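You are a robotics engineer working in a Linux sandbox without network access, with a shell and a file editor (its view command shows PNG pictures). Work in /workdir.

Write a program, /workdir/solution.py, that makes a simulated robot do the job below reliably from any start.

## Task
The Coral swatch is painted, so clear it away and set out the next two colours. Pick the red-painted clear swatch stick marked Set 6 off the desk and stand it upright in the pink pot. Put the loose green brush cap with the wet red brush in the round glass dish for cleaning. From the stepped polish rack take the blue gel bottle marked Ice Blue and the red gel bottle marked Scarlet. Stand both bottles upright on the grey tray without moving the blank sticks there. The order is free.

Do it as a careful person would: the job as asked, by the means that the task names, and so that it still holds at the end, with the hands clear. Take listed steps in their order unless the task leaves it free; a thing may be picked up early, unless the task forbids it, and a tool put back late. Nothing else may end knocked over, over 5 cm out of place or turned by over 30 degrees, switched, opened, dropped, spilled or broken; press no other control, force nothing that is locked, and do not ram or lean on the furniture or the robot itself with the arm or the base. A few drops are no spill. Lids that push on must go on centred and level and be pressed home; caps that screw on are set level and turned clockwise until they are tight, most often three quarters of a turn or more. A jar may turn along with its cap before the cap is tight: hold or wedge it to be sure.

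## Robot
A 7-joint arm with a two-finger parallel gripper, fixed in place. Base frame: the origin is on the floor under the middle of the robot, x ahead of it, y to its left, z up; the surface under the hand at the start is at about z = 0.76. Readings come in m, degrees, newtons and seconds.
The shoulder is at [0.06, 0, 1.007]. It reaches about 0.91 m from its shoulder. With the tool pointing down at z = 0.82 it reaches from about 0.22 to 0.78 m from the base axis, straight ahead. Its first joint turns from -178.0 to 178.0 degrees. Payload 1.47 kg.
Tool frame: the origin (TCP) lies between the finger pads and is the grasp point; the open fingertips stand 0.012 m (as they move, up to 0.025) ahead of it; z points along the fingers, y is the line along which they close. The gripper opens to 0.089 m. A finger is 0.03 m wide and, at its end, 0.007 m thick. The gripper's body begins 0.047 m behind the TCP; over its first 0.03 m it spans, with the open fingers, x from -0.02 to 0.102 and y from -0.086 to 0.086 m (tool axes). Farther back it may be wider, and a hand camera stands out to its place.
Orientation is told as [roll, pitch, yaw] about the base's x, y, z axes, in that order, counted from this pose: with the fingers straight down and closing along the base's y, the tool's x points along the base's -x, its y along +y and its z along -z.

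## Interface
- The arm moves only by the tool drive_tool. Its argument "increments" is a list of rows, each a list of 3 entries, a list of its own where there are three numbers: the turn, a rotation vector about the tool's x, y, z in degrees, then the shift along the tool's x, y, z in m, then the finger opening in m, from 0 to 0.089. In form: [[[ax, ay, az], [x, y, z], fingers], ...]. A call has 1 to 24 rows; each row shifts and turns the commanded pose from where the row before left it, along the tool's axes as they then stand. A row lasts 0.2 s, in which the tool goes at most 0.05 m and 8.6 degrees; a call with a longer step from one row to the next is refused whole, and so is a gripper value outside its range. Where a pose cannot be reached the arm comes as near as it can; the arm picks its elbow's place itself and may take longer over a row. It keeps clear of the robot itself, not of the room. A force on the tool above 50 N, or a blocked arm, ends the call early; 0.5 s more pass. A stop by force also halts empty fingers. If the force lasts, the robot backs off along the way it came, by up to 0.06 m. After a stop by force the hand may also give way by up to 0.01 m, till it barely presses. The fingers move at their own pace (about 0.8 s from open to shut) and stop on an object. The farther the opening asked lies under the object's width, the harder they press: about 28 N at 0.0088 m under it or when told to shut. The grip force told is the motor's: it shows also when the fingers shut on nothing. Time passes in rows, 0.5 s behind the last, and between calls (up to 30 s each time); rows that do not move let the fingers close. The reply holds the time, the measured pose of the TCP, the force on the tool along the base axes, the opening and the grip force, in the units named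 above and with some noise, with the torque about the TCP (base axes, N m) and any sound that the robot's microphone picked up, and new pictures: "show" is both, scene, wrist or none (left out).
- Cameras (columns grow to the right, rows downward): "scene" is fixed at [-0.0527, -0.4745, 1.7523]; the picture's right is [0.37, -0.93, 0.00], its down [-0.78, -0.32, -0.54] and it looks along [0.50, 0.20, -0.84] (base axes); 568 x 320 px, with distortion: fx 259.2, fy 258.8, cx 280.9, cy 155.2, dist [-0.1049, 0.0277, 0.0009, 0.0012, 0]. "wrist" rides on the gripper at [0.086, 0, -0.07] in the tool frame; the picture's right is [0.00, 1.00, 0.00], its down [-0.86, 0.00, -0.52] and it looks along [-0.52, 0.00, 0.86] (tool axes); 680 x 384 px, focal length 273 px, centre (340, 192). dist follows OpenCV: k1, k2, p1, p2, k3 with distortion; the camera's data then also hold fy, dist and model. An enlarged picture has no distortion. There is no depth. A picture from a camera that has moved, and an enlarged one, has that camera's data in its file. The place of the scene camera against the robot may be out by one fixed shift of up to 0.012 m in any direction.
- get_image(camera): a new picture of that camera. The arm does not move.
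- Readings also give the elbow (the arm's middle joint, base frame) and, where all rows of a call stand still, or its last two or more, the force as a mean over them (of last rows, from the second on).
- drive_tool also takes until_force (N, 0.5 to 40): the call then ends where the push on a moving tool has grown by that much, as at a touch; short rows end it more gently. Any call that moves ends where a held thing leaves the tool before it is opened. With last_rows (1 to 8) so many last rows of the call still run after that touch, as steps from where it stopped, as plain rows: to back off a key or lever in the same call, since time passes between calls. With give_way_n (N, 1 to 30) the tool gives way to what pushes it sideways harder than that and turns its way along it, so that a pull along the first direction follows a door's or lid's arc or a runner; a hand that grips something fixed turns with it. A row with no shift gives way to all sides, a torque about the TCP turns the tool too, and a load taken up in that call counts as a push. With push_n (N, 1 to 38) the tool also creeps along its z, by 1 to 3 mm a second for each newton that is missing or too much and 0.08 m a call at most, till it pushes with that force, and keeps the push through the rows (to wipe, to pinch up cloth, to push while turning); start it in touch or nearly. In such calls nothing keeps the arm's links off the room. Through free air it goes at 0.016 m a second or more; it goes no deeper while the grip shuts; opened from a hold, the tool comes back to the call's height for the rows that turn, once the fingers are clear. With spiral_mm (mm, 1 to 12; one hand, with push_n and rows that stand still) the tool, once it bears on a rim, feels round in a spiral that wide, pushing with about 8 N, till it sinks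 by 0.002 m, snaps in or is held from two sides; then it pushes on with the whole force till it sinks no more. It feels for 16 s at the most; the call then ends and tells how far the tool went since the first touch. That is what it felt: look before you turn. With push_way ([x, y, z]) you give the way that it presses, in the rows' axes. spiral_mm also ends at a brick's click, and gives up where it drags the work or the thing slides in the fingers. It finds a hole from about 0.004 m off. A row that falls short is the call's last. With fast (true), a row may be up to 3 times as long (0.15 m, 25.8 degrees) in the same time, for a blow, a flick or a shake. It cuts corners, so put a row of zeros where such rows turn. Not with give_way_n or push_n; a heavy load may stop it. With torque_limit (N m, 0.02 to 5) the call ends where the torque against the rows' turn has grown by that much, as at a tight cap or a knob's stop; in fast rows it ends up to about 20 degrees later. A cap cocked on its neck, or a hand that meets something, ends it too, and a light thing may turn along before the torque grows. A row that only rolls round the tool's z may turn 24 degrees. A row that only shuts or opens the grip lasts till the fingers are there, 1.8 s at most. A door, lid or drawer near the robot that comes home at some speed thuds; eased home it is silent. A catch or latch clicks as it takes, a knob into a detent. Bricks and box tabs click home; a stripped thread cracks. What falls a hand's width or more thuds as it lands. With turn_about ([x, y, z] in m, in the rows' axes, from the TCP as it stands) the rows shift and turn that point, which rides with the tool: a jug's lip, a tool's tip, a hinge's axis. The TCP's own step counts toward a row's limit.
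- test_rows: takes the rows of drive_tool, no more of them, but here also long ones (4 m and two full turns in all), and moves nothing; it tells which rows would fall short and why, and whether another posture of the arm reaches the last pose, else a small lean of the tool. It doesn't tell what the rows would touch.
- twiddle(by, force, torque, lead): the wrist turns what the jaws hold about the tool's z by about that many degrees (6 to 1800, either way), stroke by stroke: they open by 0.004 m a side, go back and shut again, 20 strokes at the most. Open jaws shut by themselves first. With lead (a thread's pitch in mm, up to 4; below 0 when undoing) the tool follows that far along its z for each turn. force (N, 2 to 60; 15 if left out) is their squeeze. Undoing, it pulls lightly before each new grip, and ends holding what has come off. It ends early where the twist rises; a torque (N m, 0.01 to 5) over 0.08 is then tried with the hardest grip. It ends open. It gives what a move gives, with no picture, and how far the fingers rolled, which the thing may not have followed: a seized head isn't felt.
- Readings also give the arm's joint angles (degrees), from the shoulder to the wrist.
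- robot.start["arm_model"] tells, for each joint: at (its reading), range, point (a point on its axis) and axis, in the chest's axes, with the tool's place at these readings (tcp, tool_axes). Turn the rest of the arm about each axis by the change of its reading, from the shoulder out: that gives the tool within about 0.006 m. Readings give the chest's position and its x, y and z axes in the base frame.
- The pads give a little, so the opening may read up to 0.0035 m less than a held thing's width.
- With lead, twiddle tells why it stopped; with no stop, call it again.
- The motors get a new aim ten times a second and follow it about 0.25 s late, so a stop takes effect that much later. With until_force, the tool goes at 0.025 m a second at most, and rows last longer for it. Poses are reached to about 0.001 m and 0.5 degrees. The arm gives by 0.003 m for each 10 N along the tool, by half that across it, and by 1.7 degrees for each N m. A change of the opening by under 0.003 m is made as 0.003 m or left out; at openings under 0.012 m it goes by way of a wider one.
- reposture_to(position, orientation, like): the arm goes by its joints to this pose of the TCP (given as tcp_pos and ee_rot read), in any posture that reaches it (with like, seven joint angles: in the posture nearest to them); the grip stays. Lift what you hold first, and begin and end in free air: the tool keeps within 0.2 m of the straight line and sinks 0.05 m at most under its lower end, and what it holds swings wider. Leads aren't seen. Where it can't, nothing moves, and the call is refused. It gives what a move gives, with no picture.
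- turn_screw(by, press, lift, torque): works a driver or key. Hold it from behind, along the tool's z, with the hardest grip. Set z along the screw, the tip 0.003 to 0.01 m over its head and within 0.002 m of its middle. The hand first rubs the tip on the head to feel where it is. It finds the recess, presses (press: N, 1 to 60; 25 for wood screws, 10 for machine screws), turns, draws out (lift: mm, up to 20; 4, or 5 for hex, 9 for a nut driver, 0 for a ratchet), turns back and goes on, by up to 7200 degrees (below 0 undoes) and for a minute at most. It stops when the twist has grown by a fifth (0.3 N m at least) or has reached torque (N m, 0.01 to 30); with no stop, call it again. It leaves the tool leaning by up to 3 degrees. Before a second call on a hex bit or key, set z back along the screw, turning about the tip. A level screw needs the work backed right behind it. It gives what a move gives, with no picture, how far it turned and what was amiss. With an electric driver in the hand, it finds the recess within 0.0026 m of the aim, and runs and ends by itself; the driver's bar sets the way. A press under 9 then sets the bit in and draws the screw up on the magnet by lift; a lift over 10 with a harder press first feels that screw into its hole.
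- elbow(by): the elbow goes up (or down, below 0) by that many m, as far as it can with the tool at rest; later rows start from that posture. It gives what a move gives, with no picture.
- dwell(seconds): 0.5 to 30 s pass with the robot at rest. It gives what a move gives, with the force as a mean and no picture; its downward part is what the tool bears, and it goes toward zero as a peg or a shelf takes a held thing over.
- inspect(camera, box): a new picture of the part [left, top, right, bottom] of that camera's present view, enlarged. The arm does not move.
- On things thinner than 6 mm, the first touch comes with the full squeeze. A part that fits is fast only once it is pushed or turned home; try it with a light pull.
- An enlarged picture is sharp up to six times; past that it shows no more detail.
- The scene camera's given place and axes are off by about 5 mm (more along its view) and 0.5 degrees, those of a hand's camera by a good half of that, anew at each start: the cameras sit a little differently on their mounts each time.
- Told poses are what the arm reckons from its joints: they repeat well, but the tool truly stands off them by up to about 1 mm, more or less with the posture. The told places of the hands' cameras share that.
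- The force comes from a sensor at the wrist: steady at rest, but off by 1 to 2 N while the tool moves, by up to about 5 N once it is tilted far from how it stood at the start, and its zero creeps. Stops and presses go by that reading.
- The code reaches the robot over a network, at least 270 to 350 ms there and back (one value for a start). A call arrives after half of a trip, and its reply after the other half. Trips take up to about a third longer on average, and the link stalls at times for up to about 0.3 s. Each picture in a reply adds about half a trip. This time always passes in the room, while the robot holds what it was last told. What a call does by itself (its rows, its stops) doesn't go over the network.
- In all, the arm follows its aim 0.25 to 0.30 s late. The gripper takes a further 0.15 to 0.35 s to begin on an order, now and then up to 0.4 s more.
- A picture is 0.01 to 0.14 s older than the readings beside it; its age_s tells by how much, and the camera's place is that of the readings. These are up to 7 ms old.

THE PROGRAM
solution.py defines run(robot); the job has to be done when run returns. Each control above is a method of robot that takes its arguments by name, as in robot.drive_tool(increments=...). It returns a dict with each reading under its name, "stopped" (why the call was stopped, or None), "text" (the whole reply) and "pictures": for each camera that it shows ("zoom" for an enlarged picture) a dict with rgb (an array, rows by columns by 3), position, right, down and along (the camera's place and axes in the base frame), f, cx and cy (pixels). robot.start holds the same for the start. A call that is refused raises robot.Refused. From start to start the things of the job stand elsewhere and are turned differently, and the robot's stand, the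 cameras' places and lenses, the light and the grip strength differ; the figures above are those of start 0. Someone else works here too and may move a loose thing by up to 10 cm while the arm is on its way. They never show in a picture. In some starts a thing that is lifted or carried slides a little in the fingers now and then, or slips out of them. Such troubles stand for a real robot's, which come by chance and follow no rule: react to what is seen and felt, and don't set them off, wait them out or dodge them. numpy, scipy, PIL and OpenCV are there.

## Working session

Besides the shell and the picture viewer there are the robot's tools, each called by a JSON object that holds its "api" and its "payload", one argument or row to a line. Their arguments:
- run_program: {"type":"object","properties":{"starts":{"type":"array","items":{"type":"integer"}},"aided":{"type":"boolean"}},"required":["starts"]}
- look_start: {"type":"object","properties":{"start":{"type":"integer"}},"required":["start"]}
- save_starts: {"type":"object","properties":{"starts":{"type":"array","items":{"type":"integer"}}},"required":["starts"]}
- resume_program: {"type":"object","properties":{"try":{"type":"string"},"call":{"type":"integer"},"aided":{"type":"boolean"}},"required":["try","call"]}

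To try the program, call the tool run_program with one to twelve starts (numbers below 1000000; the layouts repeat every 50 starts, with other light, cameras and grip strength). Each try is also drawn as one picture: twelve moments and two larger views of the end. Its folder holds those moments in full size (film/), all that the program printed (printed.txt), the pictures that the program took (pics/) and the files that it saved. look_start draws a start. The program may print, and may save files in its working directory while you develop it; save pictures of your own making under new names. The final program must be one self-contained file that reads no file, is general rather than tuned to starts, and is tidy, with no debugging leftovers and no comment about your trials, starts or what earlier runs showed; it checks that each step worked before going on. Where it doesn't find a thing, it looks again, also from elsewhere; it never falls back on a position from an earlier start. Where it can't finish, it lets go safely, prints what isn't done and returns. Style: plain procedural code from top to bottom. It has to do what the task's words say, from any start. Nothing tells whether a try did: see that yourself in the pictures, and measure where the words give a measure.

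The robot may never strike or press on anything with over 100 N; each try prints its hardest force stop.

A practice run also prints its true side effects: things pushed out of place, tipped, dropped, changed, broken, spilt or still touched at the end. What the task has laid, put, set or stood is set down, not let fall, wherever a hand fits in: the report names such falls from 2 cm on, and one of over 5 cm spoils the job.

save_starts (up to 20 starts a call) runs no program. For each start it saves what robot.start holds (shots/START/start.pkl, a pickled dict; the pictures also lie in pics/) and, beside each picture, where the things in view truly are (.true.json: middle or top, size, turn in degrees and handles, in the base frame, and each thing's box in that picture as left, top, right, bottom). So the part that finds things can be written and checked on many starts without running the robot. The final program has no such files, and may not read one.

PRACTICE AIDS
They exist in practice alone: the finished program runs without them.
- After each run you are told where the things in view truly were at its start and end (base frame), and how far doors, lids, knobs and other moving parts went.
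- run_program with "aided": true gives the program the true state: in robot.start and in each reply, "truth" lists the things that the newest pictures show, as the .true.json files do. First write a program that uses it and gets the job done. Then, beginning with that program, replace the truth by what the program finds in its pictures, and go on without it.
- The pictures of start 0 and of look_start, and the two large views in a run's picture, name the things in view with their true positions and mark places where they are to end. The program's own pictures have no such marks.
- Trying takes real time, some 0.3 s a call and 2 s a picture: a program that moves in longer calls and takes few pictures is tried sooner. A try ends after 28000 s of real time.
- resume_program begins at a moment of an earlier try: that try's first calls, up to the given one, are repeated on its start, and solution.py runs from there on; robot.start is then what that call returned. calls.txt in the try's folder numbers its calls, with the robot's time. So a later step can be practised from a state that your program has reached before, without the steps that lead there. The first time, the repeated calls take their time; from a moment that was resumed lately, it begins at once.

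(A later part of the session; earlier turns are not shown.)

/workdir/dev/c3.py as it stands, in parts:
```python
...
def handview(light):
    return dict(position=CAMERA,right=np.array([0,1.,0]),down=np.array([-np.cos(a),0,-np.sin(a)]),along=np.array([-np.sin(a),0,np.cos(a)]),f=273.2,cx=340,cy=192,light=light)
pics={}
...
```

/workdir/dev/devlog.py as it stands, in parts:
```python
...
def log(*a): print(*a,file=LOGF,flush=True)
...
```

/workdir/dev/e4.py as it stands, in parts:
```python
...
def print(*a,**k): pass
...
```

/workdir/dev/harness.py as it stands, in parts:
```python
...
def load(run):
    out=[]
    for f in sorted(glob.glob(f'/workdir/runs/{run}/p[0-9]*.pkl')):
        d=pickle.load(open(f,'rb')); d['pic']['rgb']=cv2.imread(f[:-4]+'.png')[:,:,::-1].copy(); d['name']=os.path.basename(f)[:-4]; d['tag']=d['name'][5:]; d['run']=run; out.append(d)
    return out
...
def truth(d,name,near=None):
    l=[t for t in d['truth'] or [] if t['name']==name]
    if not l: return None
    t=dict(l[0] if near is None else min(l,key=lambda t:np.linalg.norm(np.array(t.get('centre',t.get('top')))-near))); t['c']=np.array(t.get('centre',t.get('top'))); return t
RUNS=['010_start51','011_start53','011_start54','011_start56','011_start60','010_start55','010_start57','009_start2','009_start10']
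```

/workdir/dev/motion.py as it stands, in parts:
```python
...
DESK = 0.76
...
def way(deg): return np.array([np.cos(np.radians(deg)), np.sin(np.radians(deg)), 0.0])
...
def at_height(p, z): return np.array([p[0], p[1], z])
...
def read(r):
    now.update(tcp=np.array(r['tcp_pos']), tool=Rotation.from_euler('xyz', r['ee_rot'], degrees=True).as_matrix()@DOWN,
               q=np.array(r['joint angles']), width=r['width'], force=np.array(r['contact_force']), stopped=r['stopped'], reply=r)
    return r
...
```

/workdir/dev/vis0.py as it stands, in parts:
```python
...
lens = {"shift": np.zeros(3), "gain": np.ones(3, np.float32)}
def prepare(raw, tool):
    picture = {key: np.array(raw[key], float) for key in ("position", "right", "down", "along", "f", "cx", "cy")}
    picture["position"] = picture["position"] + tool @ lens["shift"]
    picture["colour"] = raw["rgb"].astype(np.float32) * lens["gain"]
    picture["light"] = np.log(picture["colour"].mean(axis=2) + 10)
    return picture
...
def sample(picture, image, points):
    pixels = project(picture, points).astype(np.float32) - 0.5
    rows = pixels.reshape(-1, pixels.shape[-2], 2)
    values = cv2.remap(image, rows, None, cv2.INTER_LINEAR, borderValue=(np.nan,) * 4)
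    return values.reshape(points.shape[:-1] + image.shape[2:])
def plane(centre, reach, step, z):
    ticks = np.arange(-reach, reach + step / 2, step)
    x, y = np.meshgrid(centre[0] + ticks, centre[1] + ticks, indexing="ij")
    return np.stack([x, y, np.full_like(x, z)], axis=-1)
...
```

View /workdir/dev/a.png

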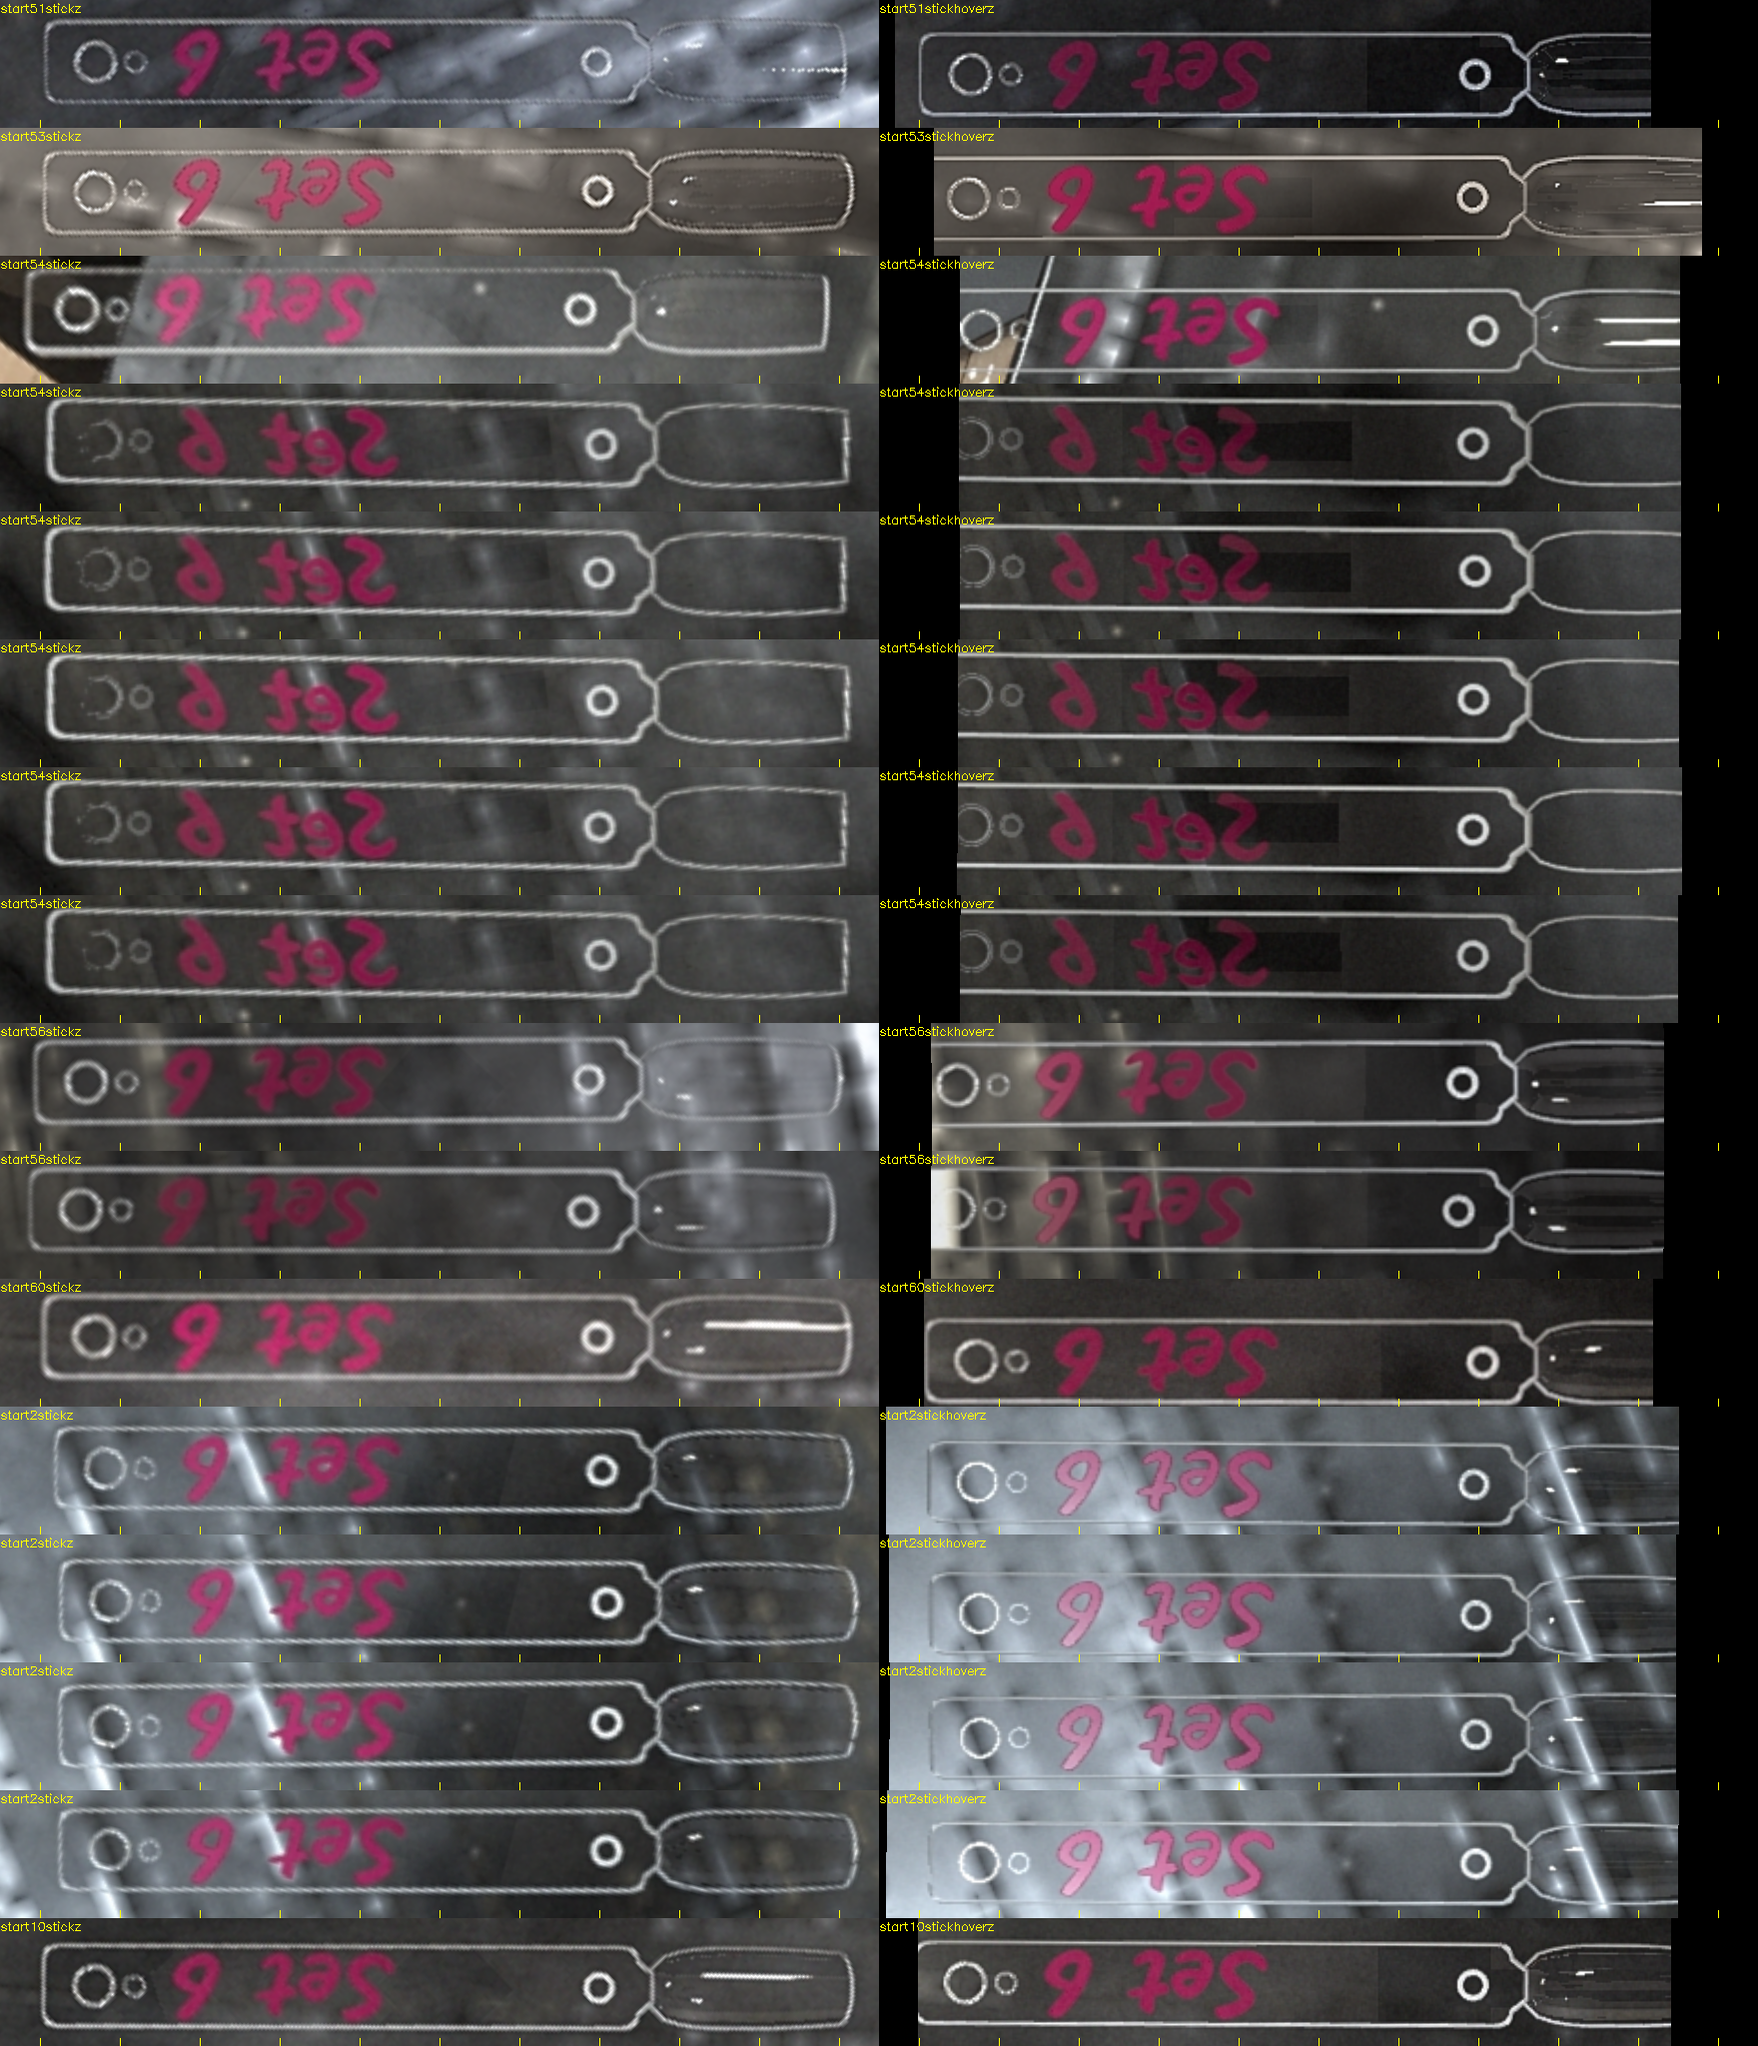

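```bash
cd /workdir; cat > dev/c5.py <<'E'
exec(open('/workdir/dev/harness.py').read()); exec(open('/workdir/dev/motion.py').read()); exec(open('/workdir/dev/vis0.py').read())
TS=pickle.load(open('/workdir/dev/true_shift.pkl','rb'))
run='009_start10'; lens['shift']=TS[run][:3]
for d in load(run):
    if d['tag']=='stickz':
        t=truth(d,'swatch stick',np.array([0.3,-0.25,0.76])); pic=prepare(d['pic'],d['tool'])
        # reading direction: u from nail to foot
        u,v=np.meshgrid(np.arange(45,15,-0.125)-0.0625+0.3,np.arange(-5,5,0.125)+0.0625-0.1)
        P=at_height(t['c'],DESK+0.001)+((u[...,None]-50)*way(t['yaw'])+v[...,None]*way(t['yaw']+90))/1000
        c=sample(pic,pic['colour'],P); ink=c[...,0]+c[...,2]-2*c[...,1]; ink/=np.percentile(ink,95)
        s=cv2.resize(ink,(30,10),interpolation=cv2.INTER_AREA)
        for r in s: print('"'+''.join(' .+#'[int(np.clip(x*3.3+0.25,0,3))] for x in r)+'",')
        break
tiles=[]
for run in RUNS:
    lens['shift']=TS[run][:3]; row=[]
    for d in load(run):
        pic=prepare(d['pic'],d['tool'])
        if d['tag'] in('bluefarz','redfarz','bluehoverz','redhoverz') and len(row)<6:
            t=truth(d,'gel polish bottle',np.array([0.84,0.179,0.785] if 'blue' in d['tag'] else [0.908,0.138,0.817]))
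            row.append(np.nan_to_num(sample(pic,pic['colour'],plane(t['c'],0.01,0.0001,t['c'][2]+0.044)))[:200,:200])
        if d['tag'] in('capz','caphoverz') and len(row)<6:
            t=truth(d,'brush cap',np.array([0.56,-0.34,0.77])); u,v=np.meshgrid(np.arange(-40,40,0.2),np.arange(20,-20,-0.2))
            P=at_height(t['c'],DESK+0.0075)+(u[...,None]*way(t['yaw']+90)+v[...,None]*way(t['yaw']+180))/1000
            row.append(np.nan_to_num(sample(pic,pic['colour'],P)))
    if len(row)==6: tiles.append(np.hstack(row))
im=np.vstack(tiles).astype(np.uint8)[:,:,::-1].copy()
for y in range(0,im.shape[0],200):
    for x in range(0,1600,50): cv2.line(im,(x,y+95),(x,y+105),(0,255,255))
cv2.imwrite('/workdir/dev/a.png',im)
E
python dev/c5.py
```

```text
"    .++                   .+  ",
"   +##+.       +.        .#+  ",
"  .#+.    ..   ++.      .##.  ",
"  .#+    +##..+##+      +#+   ",
"   .#+  .#+++.+#.      .###+. ",
"    .#+ ##+++ ++       +#.+#+ ",
" .. .#+.#+..  ++       #+ +#. ",
" +++##. ++++..##+.     ####+  ",
"  .++.  .++.  .+.      .++.   ",
"                              ",
```

View /workdir/dev/a.png

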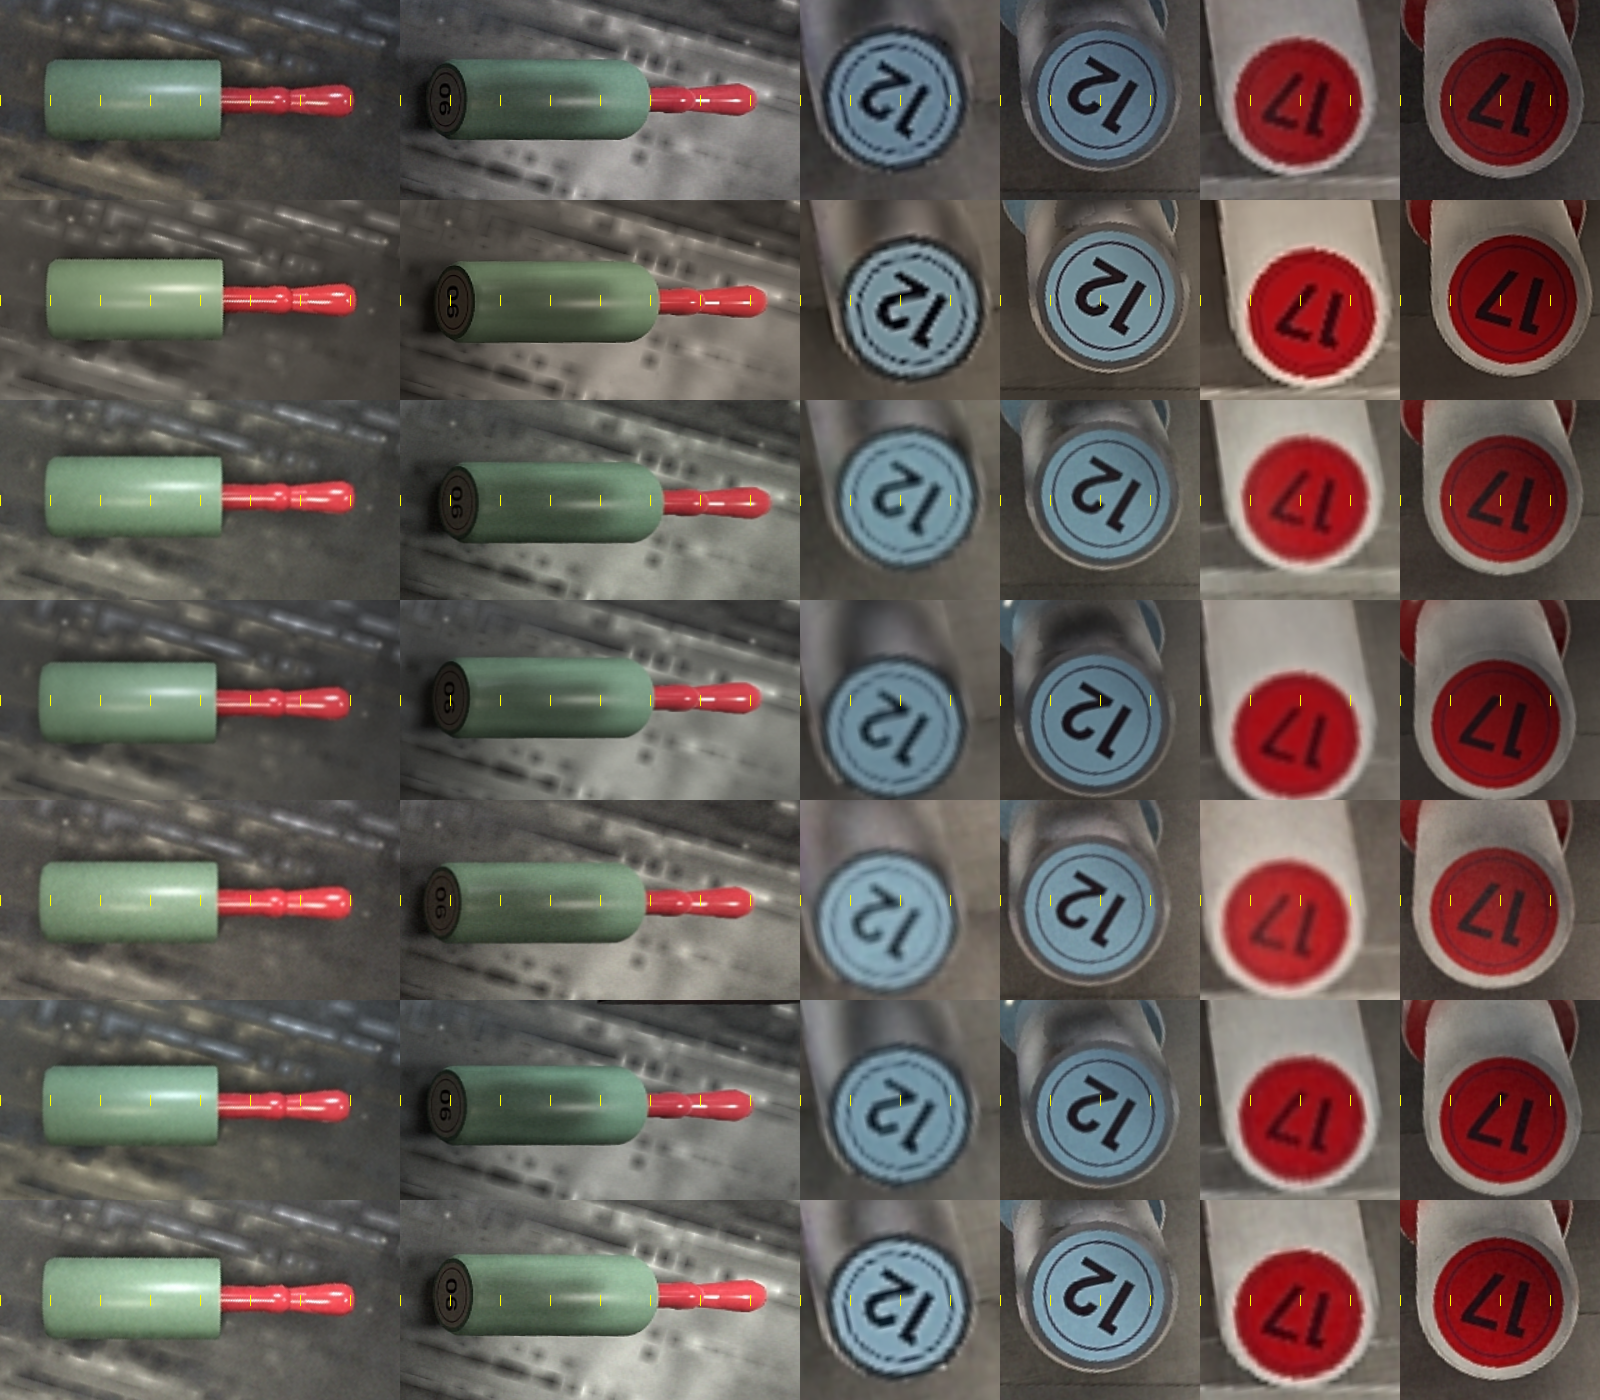

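```bash
cd /workdir
cat > src/head.py <<'E'
"""Clear away the painted swatch and its brush cap, and set out two gel bottles on the tray."""
import itertools

import cv2
import numpy as np
from scipy import ndimage
from scipy.spatial.transform import Rotation

# Lengths are in metres and angles in degrees; heights of things are counted from the desk.
UP = np.array([0.0, 0.0, 1.0])
DESK = 0.76

# The hand, in the tool frame.
DOWN = np.diag([-1.0, 1.0, -1.0])
OPEN = 0.089
TIP = 0.0255
CORNER = np.array([-0.0155, 0.0, TIP])
CAMERA = np.array([0.086, 0.0, -0.07])
SIGHT = np.array([-0.517, 0.0, 0.856])
MAST = np.array([-0.10, 0.165])

# The things of the job.
POT_RADIUS, POT_HEIGHT = 0.0325, 0.075
DISH_RADIUS, DISH_HEIGHT = 0.031, 0.031
FLOOR = 0.004
TRAY_SIZE = np.array([0.140, 0.116])
CAP_RADIUS = 0.008
BOTTLE_HEIGHT, DISC_RADIUS = 0.064, 0.0065
MARK_TO_FOOT = 0.0303
MARK = ("    .++                   .+  ",
        "   +##+.       +.        .#+  ",
        "  .#+.    ..   ++.      .##.  ",
        "  .#+    +##..+##+      +#+   ",
        "   .#+  .#+++.+#.      .###+. ",
        "    .#+ ##+++ ++       +#.+#+ ",
        " .. .#+.#+..  ++       #+ +#. ",
        " +++##. ++++..##+.     ####+  ",
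        "  .++.  .++.  .+.      .++.   ",
        "                              ")

arm = {}
now = {}
lens = {"shift": np.zeros(3), "gain": np.ones(3, np.float32)}
seen = {}


class Setback(Exception):
    """A step did not work out and has to be begun again."""


# ---------------------------------------------------------------- geometry

def turn(vector):
    return cv2.Rodrigues(np.asarray(vector, float))[0]


def turn_vector(matrix):
    return Rotation.from_matrix(matrix).as_rotvec()


def way(heading):
    angle = np.radians(heading)
    return np.stack([np.cos(angle), np.sin(angle), np.zeros_like(angle)], axis=-1)


def wrapped(angle):
    return (angle + 180) % 360 - 180


def at_height(point, height):
    return np.array([point[0], point[1], DESK + height])


def apart(a, b):
    return np.linalg.norm((a - b)[..., :2], axis=-1)


def attitude(heading, lean):
    """Tool axes with the camera on the heading's side and the fingers leaning toward it."""
    return turn(UP * np.radians(heading)) @ turn([0, -np.radians(lean), 0]) @ np.diag([1.0, -1.0, -1.0])


E
cat > src/vision.py <<'E'
# ---------------------------------------------------------------- pictures

def prepare(raw):
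    """A picture with its corrected camera place and the colour channels that the things show in."""
    picture = {key: np.array(raw[key], float) for key in ("right", "down", "along", "f", "cx", "cy")}
    picture["position"] = raw["position"] + lens["shift"] @ [picture[key] for key in ("right", "down", "along")]
    red, green, blue = cv2.split(raw["rgb"].astype(np.float32) * lens["gain"])
    level = (red + green + blue) / 3 + 20
    picture["light"] = np.log(level)
    picture["ink"] = np.clip(np.minimum(red + blue - 2 * green, 3 * (red - green)) / level, 0, 0.8)
    picture["pink"] = np.clip(np.minimum(red + blue - 2 * green, red - blue) / level, 0, 0.15)
    picture["violet"] = np.clip((np.minimum(red, blue) - green) / level, -0.04, 0.05)
    picture["green"] = np.clip((green - np.maximum(red, blue)) / level, 0, 0.1)
    picture["red"] = np.clip((red - np.maximum(green, blue) - 2 * np.abs(green - blue)) / level - 0.3, 0, 1)
    picture["blue"] = np.clip(np.minimum(green - red, 2 * (blue - green)) / level, 0, 0.4) * 2.5
    return picture


def project(picture, points):
    offset = points - picture["position"]
    scale = picture["f"] / np.maximum(offset @ picture["along"], 1e-3)
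    return np.stack([picture["cx"] + scale * (offset @ picture["right"]),
                     picture["cy"] + scale * (offset @ picture["down"])], axis=-1)


def sight_line(picture, column, row, heights):
    """The points at the given heights that a pixel may show."""
    ray = (picture["along"] * picture["f"] + picture["right"] * (column - picture["cx"])
           + picture["down"] * (row - picture["cy"]))
    return picture["position"] + np.multiply.outer((DESK + heights - picture["position"][2]) / ray[2], ray)


def sample(picture, channel, points):
    """A channel's values at an array of points; NaN outside the picture."""
    pixels = (project(picture, points) - 0.5).astype(np.float32)
    return cv2.remap(picture[channel], pixels, None, cv2.INTER_LINEAR, borderValue=np.nan)


def plane(centre, reach, step, height):
    ticks = np.arange(-round(reach / step), round(reach / step) + 1) * step
    x, y = np.meshgrid(centre[0] + ticks, centre[1] + ticks)
    return np.stack([x, y, np.full_like(x, DESK + height)], axis=-1)


def top_view(picture, channel, grid):
    """A channel as seen from straight above; "ridge" is what is lighter than its close surroundings."""
    step = grid[0, 1, 0] - grid[0, 0, 0]
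    corners = itertools.product((-step / 4, step / 4), (-step / 4, step / 4), (0,))
    view = np.mean([sample(picture, "light" if channel == "ridge" else channel, grid + c) for c in corners], axis=0)
    if channel == "ridge":
        view = np.clip(view - cv2.GaussianBlur(view, (0, 0), 0.002 / step), -0.15, 0.15)
    return np.nan_to_num(view)


def climb(score, guess, steps, rounds=4):
    """The best parameters near a guess, searched on ever finer grids."""
    moves = np.array(list(itertools.product((0, -1, 1, -2, 2), repeat=len(steps)))) * steps
    for _ in range(rounds):
        scores = score(guess + moves)
        guess, moves = guess + moves[np.argmax(scores)], moves * 0.4
    return float(scores.max()), guess


def likeness(values, shape, faint):
    """Correlation of rows of values with a shape; contrast under `faint` counts less."""
    shape = (shape - shape.mean()) / shape.std()
    return values @ shape / len(shape) / np.sqrt(values.var(axis=-1) + faint ** 2)


def calibrate(raws):
    """Take the colour cast from the grey desk, and the camera's place on its mount from the open fingers."""
    colours = np.concatenate([raw["rgb"].reshape(-1, 3) for raw in raws]).astype(np.float32)
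    greys = colours[(np.ptp(colours, axis=1) < 0.25 * colours.max(axis=1)) & (colours.max(axis=1) < 230)]
    lens["gain"] = greys.mean() / greys.mean(axis=0)

    picture = prepare(raws[0])
    picture["light"] = np.max([prepare(raw)["light"] for raw in raws], axis=0)
    right = np.array([0.0, 1.0, 0.0])
    axes = np.array([right, np.cross(SIGHT, right), SIGHT])
    picture.update(position=CAMERA, right=axes[0], down=axes[1], along=axes[2])
    edges = (((15.5, 7.4, 9), (15.5, 7.4, -5), (0, 1, 0)), ((15.5, 3, 10.2), (15.5, 6.5, 10.2), (0, 0, 1)),
             ((12, 0, 10.4), (-12, 0, 10.4), (0, -0.7, 0.7)), ((-14, 0, 6), (-14, 0, -12), (0, -1, 0)))
    outline = np.concatenate([np.linspace(a, b, 10) for a, b, _ in edges]) / 1000 + right * now["width"] / 2
    normals = np.repeat([normal for _, _, normal in edges], 10, axis=0) / 1000
    outline, normals = np.r_[outline, outline * [1, -1, 1]], np.r_[normals, normals * [1, -1, 1]]

    def score(shifts):
        points = outline - shifts[:, None]
        steps = [sample(picture, "light", points + normals * d) - sample(picture, "light", points - normals * d)
                 for d in (0.4, 1.2)]
        return np.clip(steps, -1, 1).mean(axis=(0, 2))

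    shifts = np.array(list(itertools.product(np.linspace(-0.012, 0.012, 25), repeat=3)))
    fit, shift = climb(score, shifts[np.argmax(score(shifts))], [0.0005] * 3)
    if fit > 0.4:
        lens["shift"] = axes @ shift


# ---------------------------------------------------------------- finding the things

def mark_shape(x, y):
    cells = np.array([[" .+#".index(cell) for cell in line] for line in MARK], float)
    return ndimage.map_coordinates(cells, [4.5 - y * 1000, 14.5 + x * 1000], order=1, mode="grid-constant")


def soft(distance):
    """1 inside an outline and 0 outside it, from the distance to it."""
    return np.clip(0.5 - distance / 0.001, 0, 1)


def box(x, y, length, width):
    return soft(np.maximum(np.abs(x) - length / 2, np.abs(y) - width / 2))


def ring(x, y, radius):
    return soft(np.abs(np.hypot(x, y) - radius) - 0.0015) - 0.4 * soft(np.abs(np.hypot(x, y) - radius) - 0.0038)


# How each thing looks from above, with x along its heading: the height and half size of that view, the headings
# that differ, the score that is proof, and its shape in each channel with the contrast that counts as faint.
LOOKS = {
    "stick": dict(height=0.001, half=(0.022, 0.011), turns=360, proof=0.6, shapes=[("ink", 0.04, mark_shape)]),
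    "pot": dict(height=POT_HEIGHT, half=(0.038, 0.038), turns=0, proof=0.4, shapes=[
        ("ridge", 0.02, lambda x, y: ring(x, y, POT_RADIUS - 0.0018)),
        ("pink", 0.02, lambda x, y: soft(np.hypot(x, y) - POT_RADIUS))]),
    "dish": dict(height=DISH_HEIGHT, half=(0.036, 0.036), turns=0, proof=0.3, shapes=[
        ("ridge", 0.02, lambda x, y: ring(x, y, DISH_RADIUS - 0.0015))]),
    "cap": dict(height=CAP_RADIUS, half=(0.048, 0.016), turns=360, proof=0.55, shapes=[
        ("green", 0.01, lambda x, y: box(x, y, 0.035, 0.016)),
        ("red", 0.03, lambda x, y: box(x - 0.0305, y, 0.026, 0.005))]),
    "tray": dict(height=FLOOR, half=(0.085, 0.073), turns=180, proof=0.55, shapes=[
        ("violet", 0.005, lambda x, y: box(x, y, *TRAY_SIZE))]),
}


def find_flat(picture, name, near, reach, rejected=()):
    """The best match for a thing's look within reach of a point: its score, place and heading."""
    look = LOOKS[name]
    size = np.hypot(*look["half"]) if look["turns"] else look["half"][0]
    step = max(size / 60, 0.0008, 1.1 * (picture["position"][2] - DESK) / picture["f"])
    grid = plane(near, reach + size + 0.01, step, look["height"])
    views = [top_view(picture, channel, grid) for channel, _, _ in look["shapes"]]
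    allowed = apart(grid, near) <= reach
    for place in rejected:
        allowed &= apart(grid, place) > 0.015
    local = plane((0, 0), size, step, 0)

    guesses = []
    for side, heading in itertools.product((1, -1) if name == "stick" else (1,), range(0, look["turns"] or 1, 10)):
        x, y = local @ way(heading), side * local @ way(heading + 90)
        window = ((np.abs(x) <= look["half"][0]) & (np.abs(y) <= look["half"][1])).astype(np.float32)
        window /= window.sum()
        response = np.ones_like(views[0])
        for view, (_, faint, shape) in zip(views, look["shapes"]):
            kernel = shape(x, y) - np.sum(shape(x, y) * window)
            kernel *= window / np.sqrt(np.sum(kernel ** 2 * window))
            spread = cv2.filter2D(view ** 2, -1, window) - cv2.filter2D(view, -1, window) ** 2
            response = np.minimum(response, cv2.filter2D(view, -1, kernel) / np.sqrt(spread + faint ** 2))
        best = np.unravel_index(np.argmax(np.where(allowed, response, -1)), response.shape)
        guesses.append((response[best], side, [*grid[best][:2], heading]))

    x, y = local[(np.abs(local[..., :2]) <= look["half"]).all(axis=-1)][:, :2].T

    def score(poses, side):
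        cos, sin, _ = way(poses[:, 2:]).transpose(2, 0, 1)
        columns = (poses[:, :1] + cos * x - sin * y * side - grid[0, 0, 0]) / step
        rows = (poses[:, 1:2] + sin * x + cos * y * side - grid[0, 0, 1]) / step
        columns, rows = columns.astype(np.float32), rows.astype(np.float32)
        return np.min([likeness(cv2.remap(view, columns, rows, cv2.INTER_LINEAR), shape(x, y), faint)
                       for view, (_, faint, shape) in zip(views, look["shapes"])], axis=0)

    steps = [step / 2, step / 2, 2.5 if look["turns"] else 0]
    fits = [climb(lambda poses: score(poses, side), np.array(pose), steps, 3)
            for _, side, pose in sorted(guesses, reverse=True)[:4]]
    fit, pose = max(fits, key=lambda found: found[0])
    return dict(score=fit, place=at_height(pose, 0), heading=pose[2])


E
cat > dev/base.py <<'E'
exec(open('/workdir/dev/harness.py').read())
for f in ('head','vision'): exec(open(f'/workdir/src/{f}.py').read())
TS=pickle.load(open('/workdir/dev/true_shift.pkl','rb'))
def setup(run):
    D=load(run); S=[d for d in D if d['tag'] in('near','far')]
    lens['shift']=np.zeros(3); lens['gain']=np.ones(3,np.float32); now['width']=0.0888
    if S: calibrate([d['pic'] for d in S])
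    else:
        r=np.array([0,1.,0]); lens['shift']=np.array([r,np.cross(SIGHT,r),SIGHT])@TS[run][:3]
    return D
NAMES=dict(stick='swatch stick',pot='brush pot',dish='glass dish',cap='brush cap',tray='swatch tray')
def true_pose(d,name):
    t=truth(d,NAMES[name],np.array([0.3,-0.25,0.76]) if name=='stick' else np.array([0.56,-0.34,0.77]))
    if t is None or (name=='stick' and t['c'][0]>0.65): return None
    p,h=at_height(t['c'],0),t.get('yaw') or 0
    if name=='stick': h+=180; p=p+way(h)*(0.05-MARK_TO_FOOT)
    if name=='cap': h+=90; p=p-way(h)*0.0135
    return dict(place=p,heading=h,t=t)
E
cat > dev/ev1.py <<'E'
exec(open('/workdir/dev/base.py').read())
names=sys.argv[1].split(',')
for run in RUNS[:7]:
    D=setup(run); print(run,(lens['shift']*1000).round(1),lens['gain'])
    S=[d for d in D if d['tag'] in('near','far')]
    for name in names:
        T=next(t for t in (true_pose(d,name) for d in S) if t); line=''; t0=time.time()
        for d in S:
            pic=prepare(d['pic']); c=sight_line(pic,340,170,0.0)
            f=find_flat(pic,name,c,0.38); e=apart(f['place'],T['place'])
            line+=' %.2f(%s)'%(f['score'],'%.0f/%.0f'%(e*1000,wrapped(f['heading']-T['heading'])) if e<0.015 else 'X%.2f,%.2f'%tuple(f['place'][:2]))
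        print('  ',name,line,'%.1fs'%(time.time()-t0))
E
python dev/ev1.py stick,pot,dish,cap,tray
```

```text
010_start51 [0. 0. 0.] [0.992  1.0104 0.9978]
   stick  0.77(2/0) 0.68(3/-1) 0.70(5/1) 0.54(X0.54,0.32) 0.70(X0.71,-0.05) 0.57(X0.50,-0.26) 0.74(X0.72,-0.23) 17.6s
   pot  0.20(X0.17,-0.28) 0.10(X0.23,-0.06) 0.59(3/99) 0.46(4/99) 0.12(X0.47,0.52) 0.13(X0.63,-0.11) 0.13(X0.61,-0.17) 1.2s
   dish  0.27(X0.16,-0.27) 0.16(X0.12,-0.18) 0.18(X0.29,0.09) 0.17(X0.11,0.01) 0.16(X0.83,0.55) 0.17(X0.95,0.03) 0.47(2/35) 0.7s
   cap  0.71(4/0) 0.11(X0.62,-0.15) 0.17(X0.49,-0.25) 0.06(X0.60,-0.01) 0.26(X1.02,0.12) 0.28(X0.88,0.14) 0.37(12/-16) 15.8s
   tray  0.43(X0.11,-0.67) 0.42(X0.60,-0.32) 0.40(X0.29,0.11) 0.55(X0.31,0.05) 0.42(X0.35,0.13) 0.49(X0.78,-0.25) 0.51(5/90) 4.8s
011_start53 [0. 0. 0.] [0.9291 0.9993 1.0835]
   stick  0.79(5/0) 0.80(3/1) 0.76(1/1) 0.54(X0.54,0.32) 0.69(X0.71,-0.04) 0.54(X0.52,-0.44) 0.75(X0.71,-0.23) 18.3s
   pot  0.32(6/140) 0.61(3/140) 0.63(2/140) 0.53(3/140) 0.11(X0.78,0.52) 0.13(X0.63,-0.11) 0.13(X0.61,-0.17) 1.2s
   dish  0.32(X0.16,-0.27) 0.51(5/162) 0.17(X0.18,0.31) 0.21(X-0.03,0.18) 0.17(X0.36,0.38) 0.18(X0.95,-0.34) 0.53(1/162) 0.7s
   cap  0.68(8/3) 0.10(X0.11,-0.28) 0.26(X0.63,-0.12) 0.12(X0.60,0.02) 0.28(X1.00,0.21) 0.29(X0.88,0.14) 0.23(X0.56,-0.37) 15.9s
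   tray  0.44(X0.10,0.01) 0.53(X0.21,-0.00) 0.53(X0.20,-0.02) 0.50(X0.12,0.08) 0.40(X0.77,-0.14) 0.42(X0.77,-0.14) 0.71(5/90) 4.8s
011_start54 [0. 0. 0.] [0.9771 0.9906 1.034 ]
   stick  0.74(3/-0) 0.73(3/1) 0.72(5/0) 0.50(X0.55,0.31) 0.68(X0.71,-0.05) 0.57(X0.47,-0.18) 0.68(X0.72,-0.22) 18.8s
   pot  0.18(X0.17,-0.28) 0.37(2/-96) 0.34(2/-96) 0.23(6/-96) 0.16(X0.43,0.33) 0.12(X0.61,-0.04) 0.12(X0.50,-0.24) 1.2s
   dish  0.27(X0.16,-0.27) 0.19(X0.42,-0.03) 0.18(X0.11,0.03) 0.17(X0.17,0.26) 0.17(X0.83,0.56) 0.17(X0.84,-0.25) 0.30(1/-7) 0.7s
   cap  0.68(1/-7) 0.18(X0.46,-0.20) 0.11(X0.50,-0.22) 0.00(X0.32,-0.14) 0.21(X1.03,0.15) 0.27(X0.89,0.15) 0.28(12/-27) 16.5s
   tray  0.43(X0.09,-0.68) 0.49(X0.40,0.01) 0.47(X0.43,-0.02) 0.54(X0.41,-0.07) 0.46(X0.43,0.48) 0.51(X0.78,-0.26) 0.53(X0.60,-0.60) 5.2s
011_start56 [0. 0. 0.] [0.9843 0.9999 1.0162]
   stick  0.74(4/-0) 0.78(6/0) 0.51(X0.64,-0.05) 0.45(X0.55,0.31) 0.64(X0.72,-0.05) 0.54(X0.56,-0.32) 0.80(2/2) 19.0s
   pot  0.20(X0.17,-0.28) 0.38(2/81) 0.40(3/81) 0.21(2/81) 0.15(X0.63,-0.07) 0.13(X0.61,-0.04) 0.11(X0.52,-0.30) 1.3s
   dish  0.29(X0.16,-0.27) 0.29(4/-130) 0.19(X0.31,-0.04) 0.22(X-0.03,0.18) 0.16(X0.42,0.35) 0.18(X0.84,-0.26) 0.30(5/-130) 0.7s
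   cap  0.67(3/-7) 0.03(X0.63,-0.15) 0.07(X0.63,-0.08) 0.00(X0.32,-0.14) 0.24(X1.03,0.15) 0.35(2/-5) 0.39(X0.58,-0.36) 16.4s
   tray  0.43(X0.13,-0.66) 0.60(X0.28,-0.01) 0.51(X0.25,-0.07) 0.61(X0.28,0.48) 0.55(X0.42,0.49) 0.50(X0.78,-0.25) 0.56(X0.57,-0.60) 6.0s
011_start60 [0. 0. 0.] [0.9574 1.0047 1.0415]
   stick  0.76(2/0) 0.77(6/-1) 0.73(10/-3) 0.45(X0.20,0.19) 0.68(X0.71,-0.06) 0.54(X0.65,-0.09) 0.79(4/-1) 18.6s
   pot  0.20(X0.17,-0.28) 0.16(X0.42,0.12) 0.34(3/-160) 0.20(7/-160) 0.14(X0.44,0.32) 0.15(X0.52,-0.30) 0.12(X0.51,-0.30) 1.4s
   dish  0.26(X0.16,-0.27) 0.16(X0.41,0.18) 0.17(X0.11,0.03) 0.21(X-0.03,0.18) 0.15(X0.39,0.27) 0.17(X0.84,-0.26) 0.27(7/-14) 0.7s
   cap  0.67(2/-3) 0.19(X0.58,-0.21) 0.13(X0.52,-0.28) 0.00(X0.34,-0.14) 0.23(X1.04,0.09) 0.60(7/-1) 0.19(7/29) 16.3s
   tray  0.43(X0.13,-0.66) 0.40(X0.07,-0.28) 0.50(X0.38,0.22) 0.46(X0.39,0.17) 0.47(X0.42,0.48) 0.41(X0.77,-0.21) 0.54(X0.56,-0.61) 5.2s
010_start55 [0. 0. 0.] [0.97   1.0226 1.0092]
   stick  0.74(1/-2) 0.73(0/2) 0.61(X0.56,-0.33) 0.54(X0.54,0.32) 0.67(X0.71,-0.04) 0.53(X0.64,-0.06) 0.69(X0.72,-0.23) 18.5s
   pot  0.49(3/173) 0.58(1/173) 0.66(1/173) 0.61(4/173) 0.16(X0.63,-0.06) 0.14(X0.49,-0.29) 0.14(X0.52,-0.31) 1.2s
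   dish  0.29(X0.16,-0.27) 0.18(X0.04,-0.34) 0.19(X0.19,0.32) 0.22(X-0.03,0.18) 0.16(X0.71,0.22) 0.18(X0.84,-0.25) 0.44(2/-142) 0.7s
   cap  0.69(6/-7) 0.01(X0.66,-0.02) 0.17(X0.63,-0.16) 0.00(X0.48,-0.11) 0.27(X1.02,0.11) 0.30(X0.89,0.14) 0.10(X0.55,-0.51) 16.1s
   tray  0.52(X0.45,-0.03) 0.50(X0.39,-0.07) 0.54(X0.42,-0.10) 0.62(X0.28,0.47) 0.53(X0.43,0.47) 0.50(X0.78,-0.25) 0.55(X0.60,-0.60) 5.7s
010_start57 [0. 0. 0.] [0.9767 1.0086 1.0158]
   stick  0.77(2/-1) 0.77(4/-2) 0.77(8/-0) 0.43(X0.53,0.30) 0.68(X0.71,-0.05) 0.56(X0.55,-0.32) 0.75(X0.72,-0.22) 19.1s
   pot  0.34(4/81) 0.30(1/81) 0.12(3/81) 0.25(9/81) 0.15(X0.64,-0.06) 0.15(X0.52,-0.29) 0.15(X0.52,-0.30) 1.2s
   dish  0.28(X0.16,-0.27) 0.22(5/-96) 0.15(X0.20,0.33) 0.17(X0.11,0.01) 0.17(X0.41,0.36) 0.27(6/-96) 0.18(X0.52,-0.28) 0.7s
   cap  0.69(4/0) 0.06(X0.19,0.15) 0.10(X0.63,-0.09) 0.11(X0.65,0.04) 0.26(X1.01,0.20) 0.43(5/0) 0.18(X0.48,-0.43) 16.1s
   tray  0.43(X0.15,-0.65) 0.43(X0.08,-0.28) 0.49(X0.40,-0.04) 0.55(X0.27,0.48) 0.43(X0.57,0.49) 0.49(X0.78,-0.25) 0.56(X0.60,-0.60) 4.8s
```

```bash
cd /workdir; sed -i 's/return np.clip(steps, -1, 1).mean(axis=(0, 2))/return np.nan_to_num(np.clip(steps, -1, 1)).mean(axis=(0, 2))/' src/vision.py
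cat > dev/c6.py <<'E'
exec(open('/workdir/dev/base.py').read())
rows=[]
for run in RUNS[:7]:
    D=setup(run); print(run,(lens['shift']*1000).round(1)); row=[]
    S=[d for d in D if d['tag'] in('near','far')]
    for name,n in (('pot',3),('dish',3),('tray',2)):
        T=next(t for t in (true_pose(d,name) for d in S) if t); l=[]
        for d in S+[d for d in D if d['tag']==name]:
            pic=prepare(d['pic']); pic['c']=d['pic']['rgb'].astype(np.float32)*lens['gain']; u,v=project(pic,T['place'])
            if 10<u<670 and 10<v<370:
                r=0.1 if name=='tray' else 0.05
                l.append(np.nan_to_num(sample(pic,'c',plane(T['place'],r,r/120,LOOKS[name]['height'])))[:240,:240])
        l=l[-n:]; row+=l+[np.zeros((240,240,3))]*(n-len(l))
    rows.append(np.hstack(row))
cv2.imwrite('/workdir/dev/a.png',np.vstack(rows).clip(0,255).astype(np.uint8)[:,:,::-1])
E
python dev/c6.py
```

```text
010_start51 [ 0.5 -2.4 -1.4]
011_start53 [-0.5 -2.1 -6.8]
011_start54 [ 0.9 -1.   2.4]
011_start56 [-0.9  1.2  2.5]
011_start60 [-2.1  0.3  4.8]
010_start55 [ 0.1  0.8 -4. ]
010_start57 [-0.4  1.2  5.7]
```

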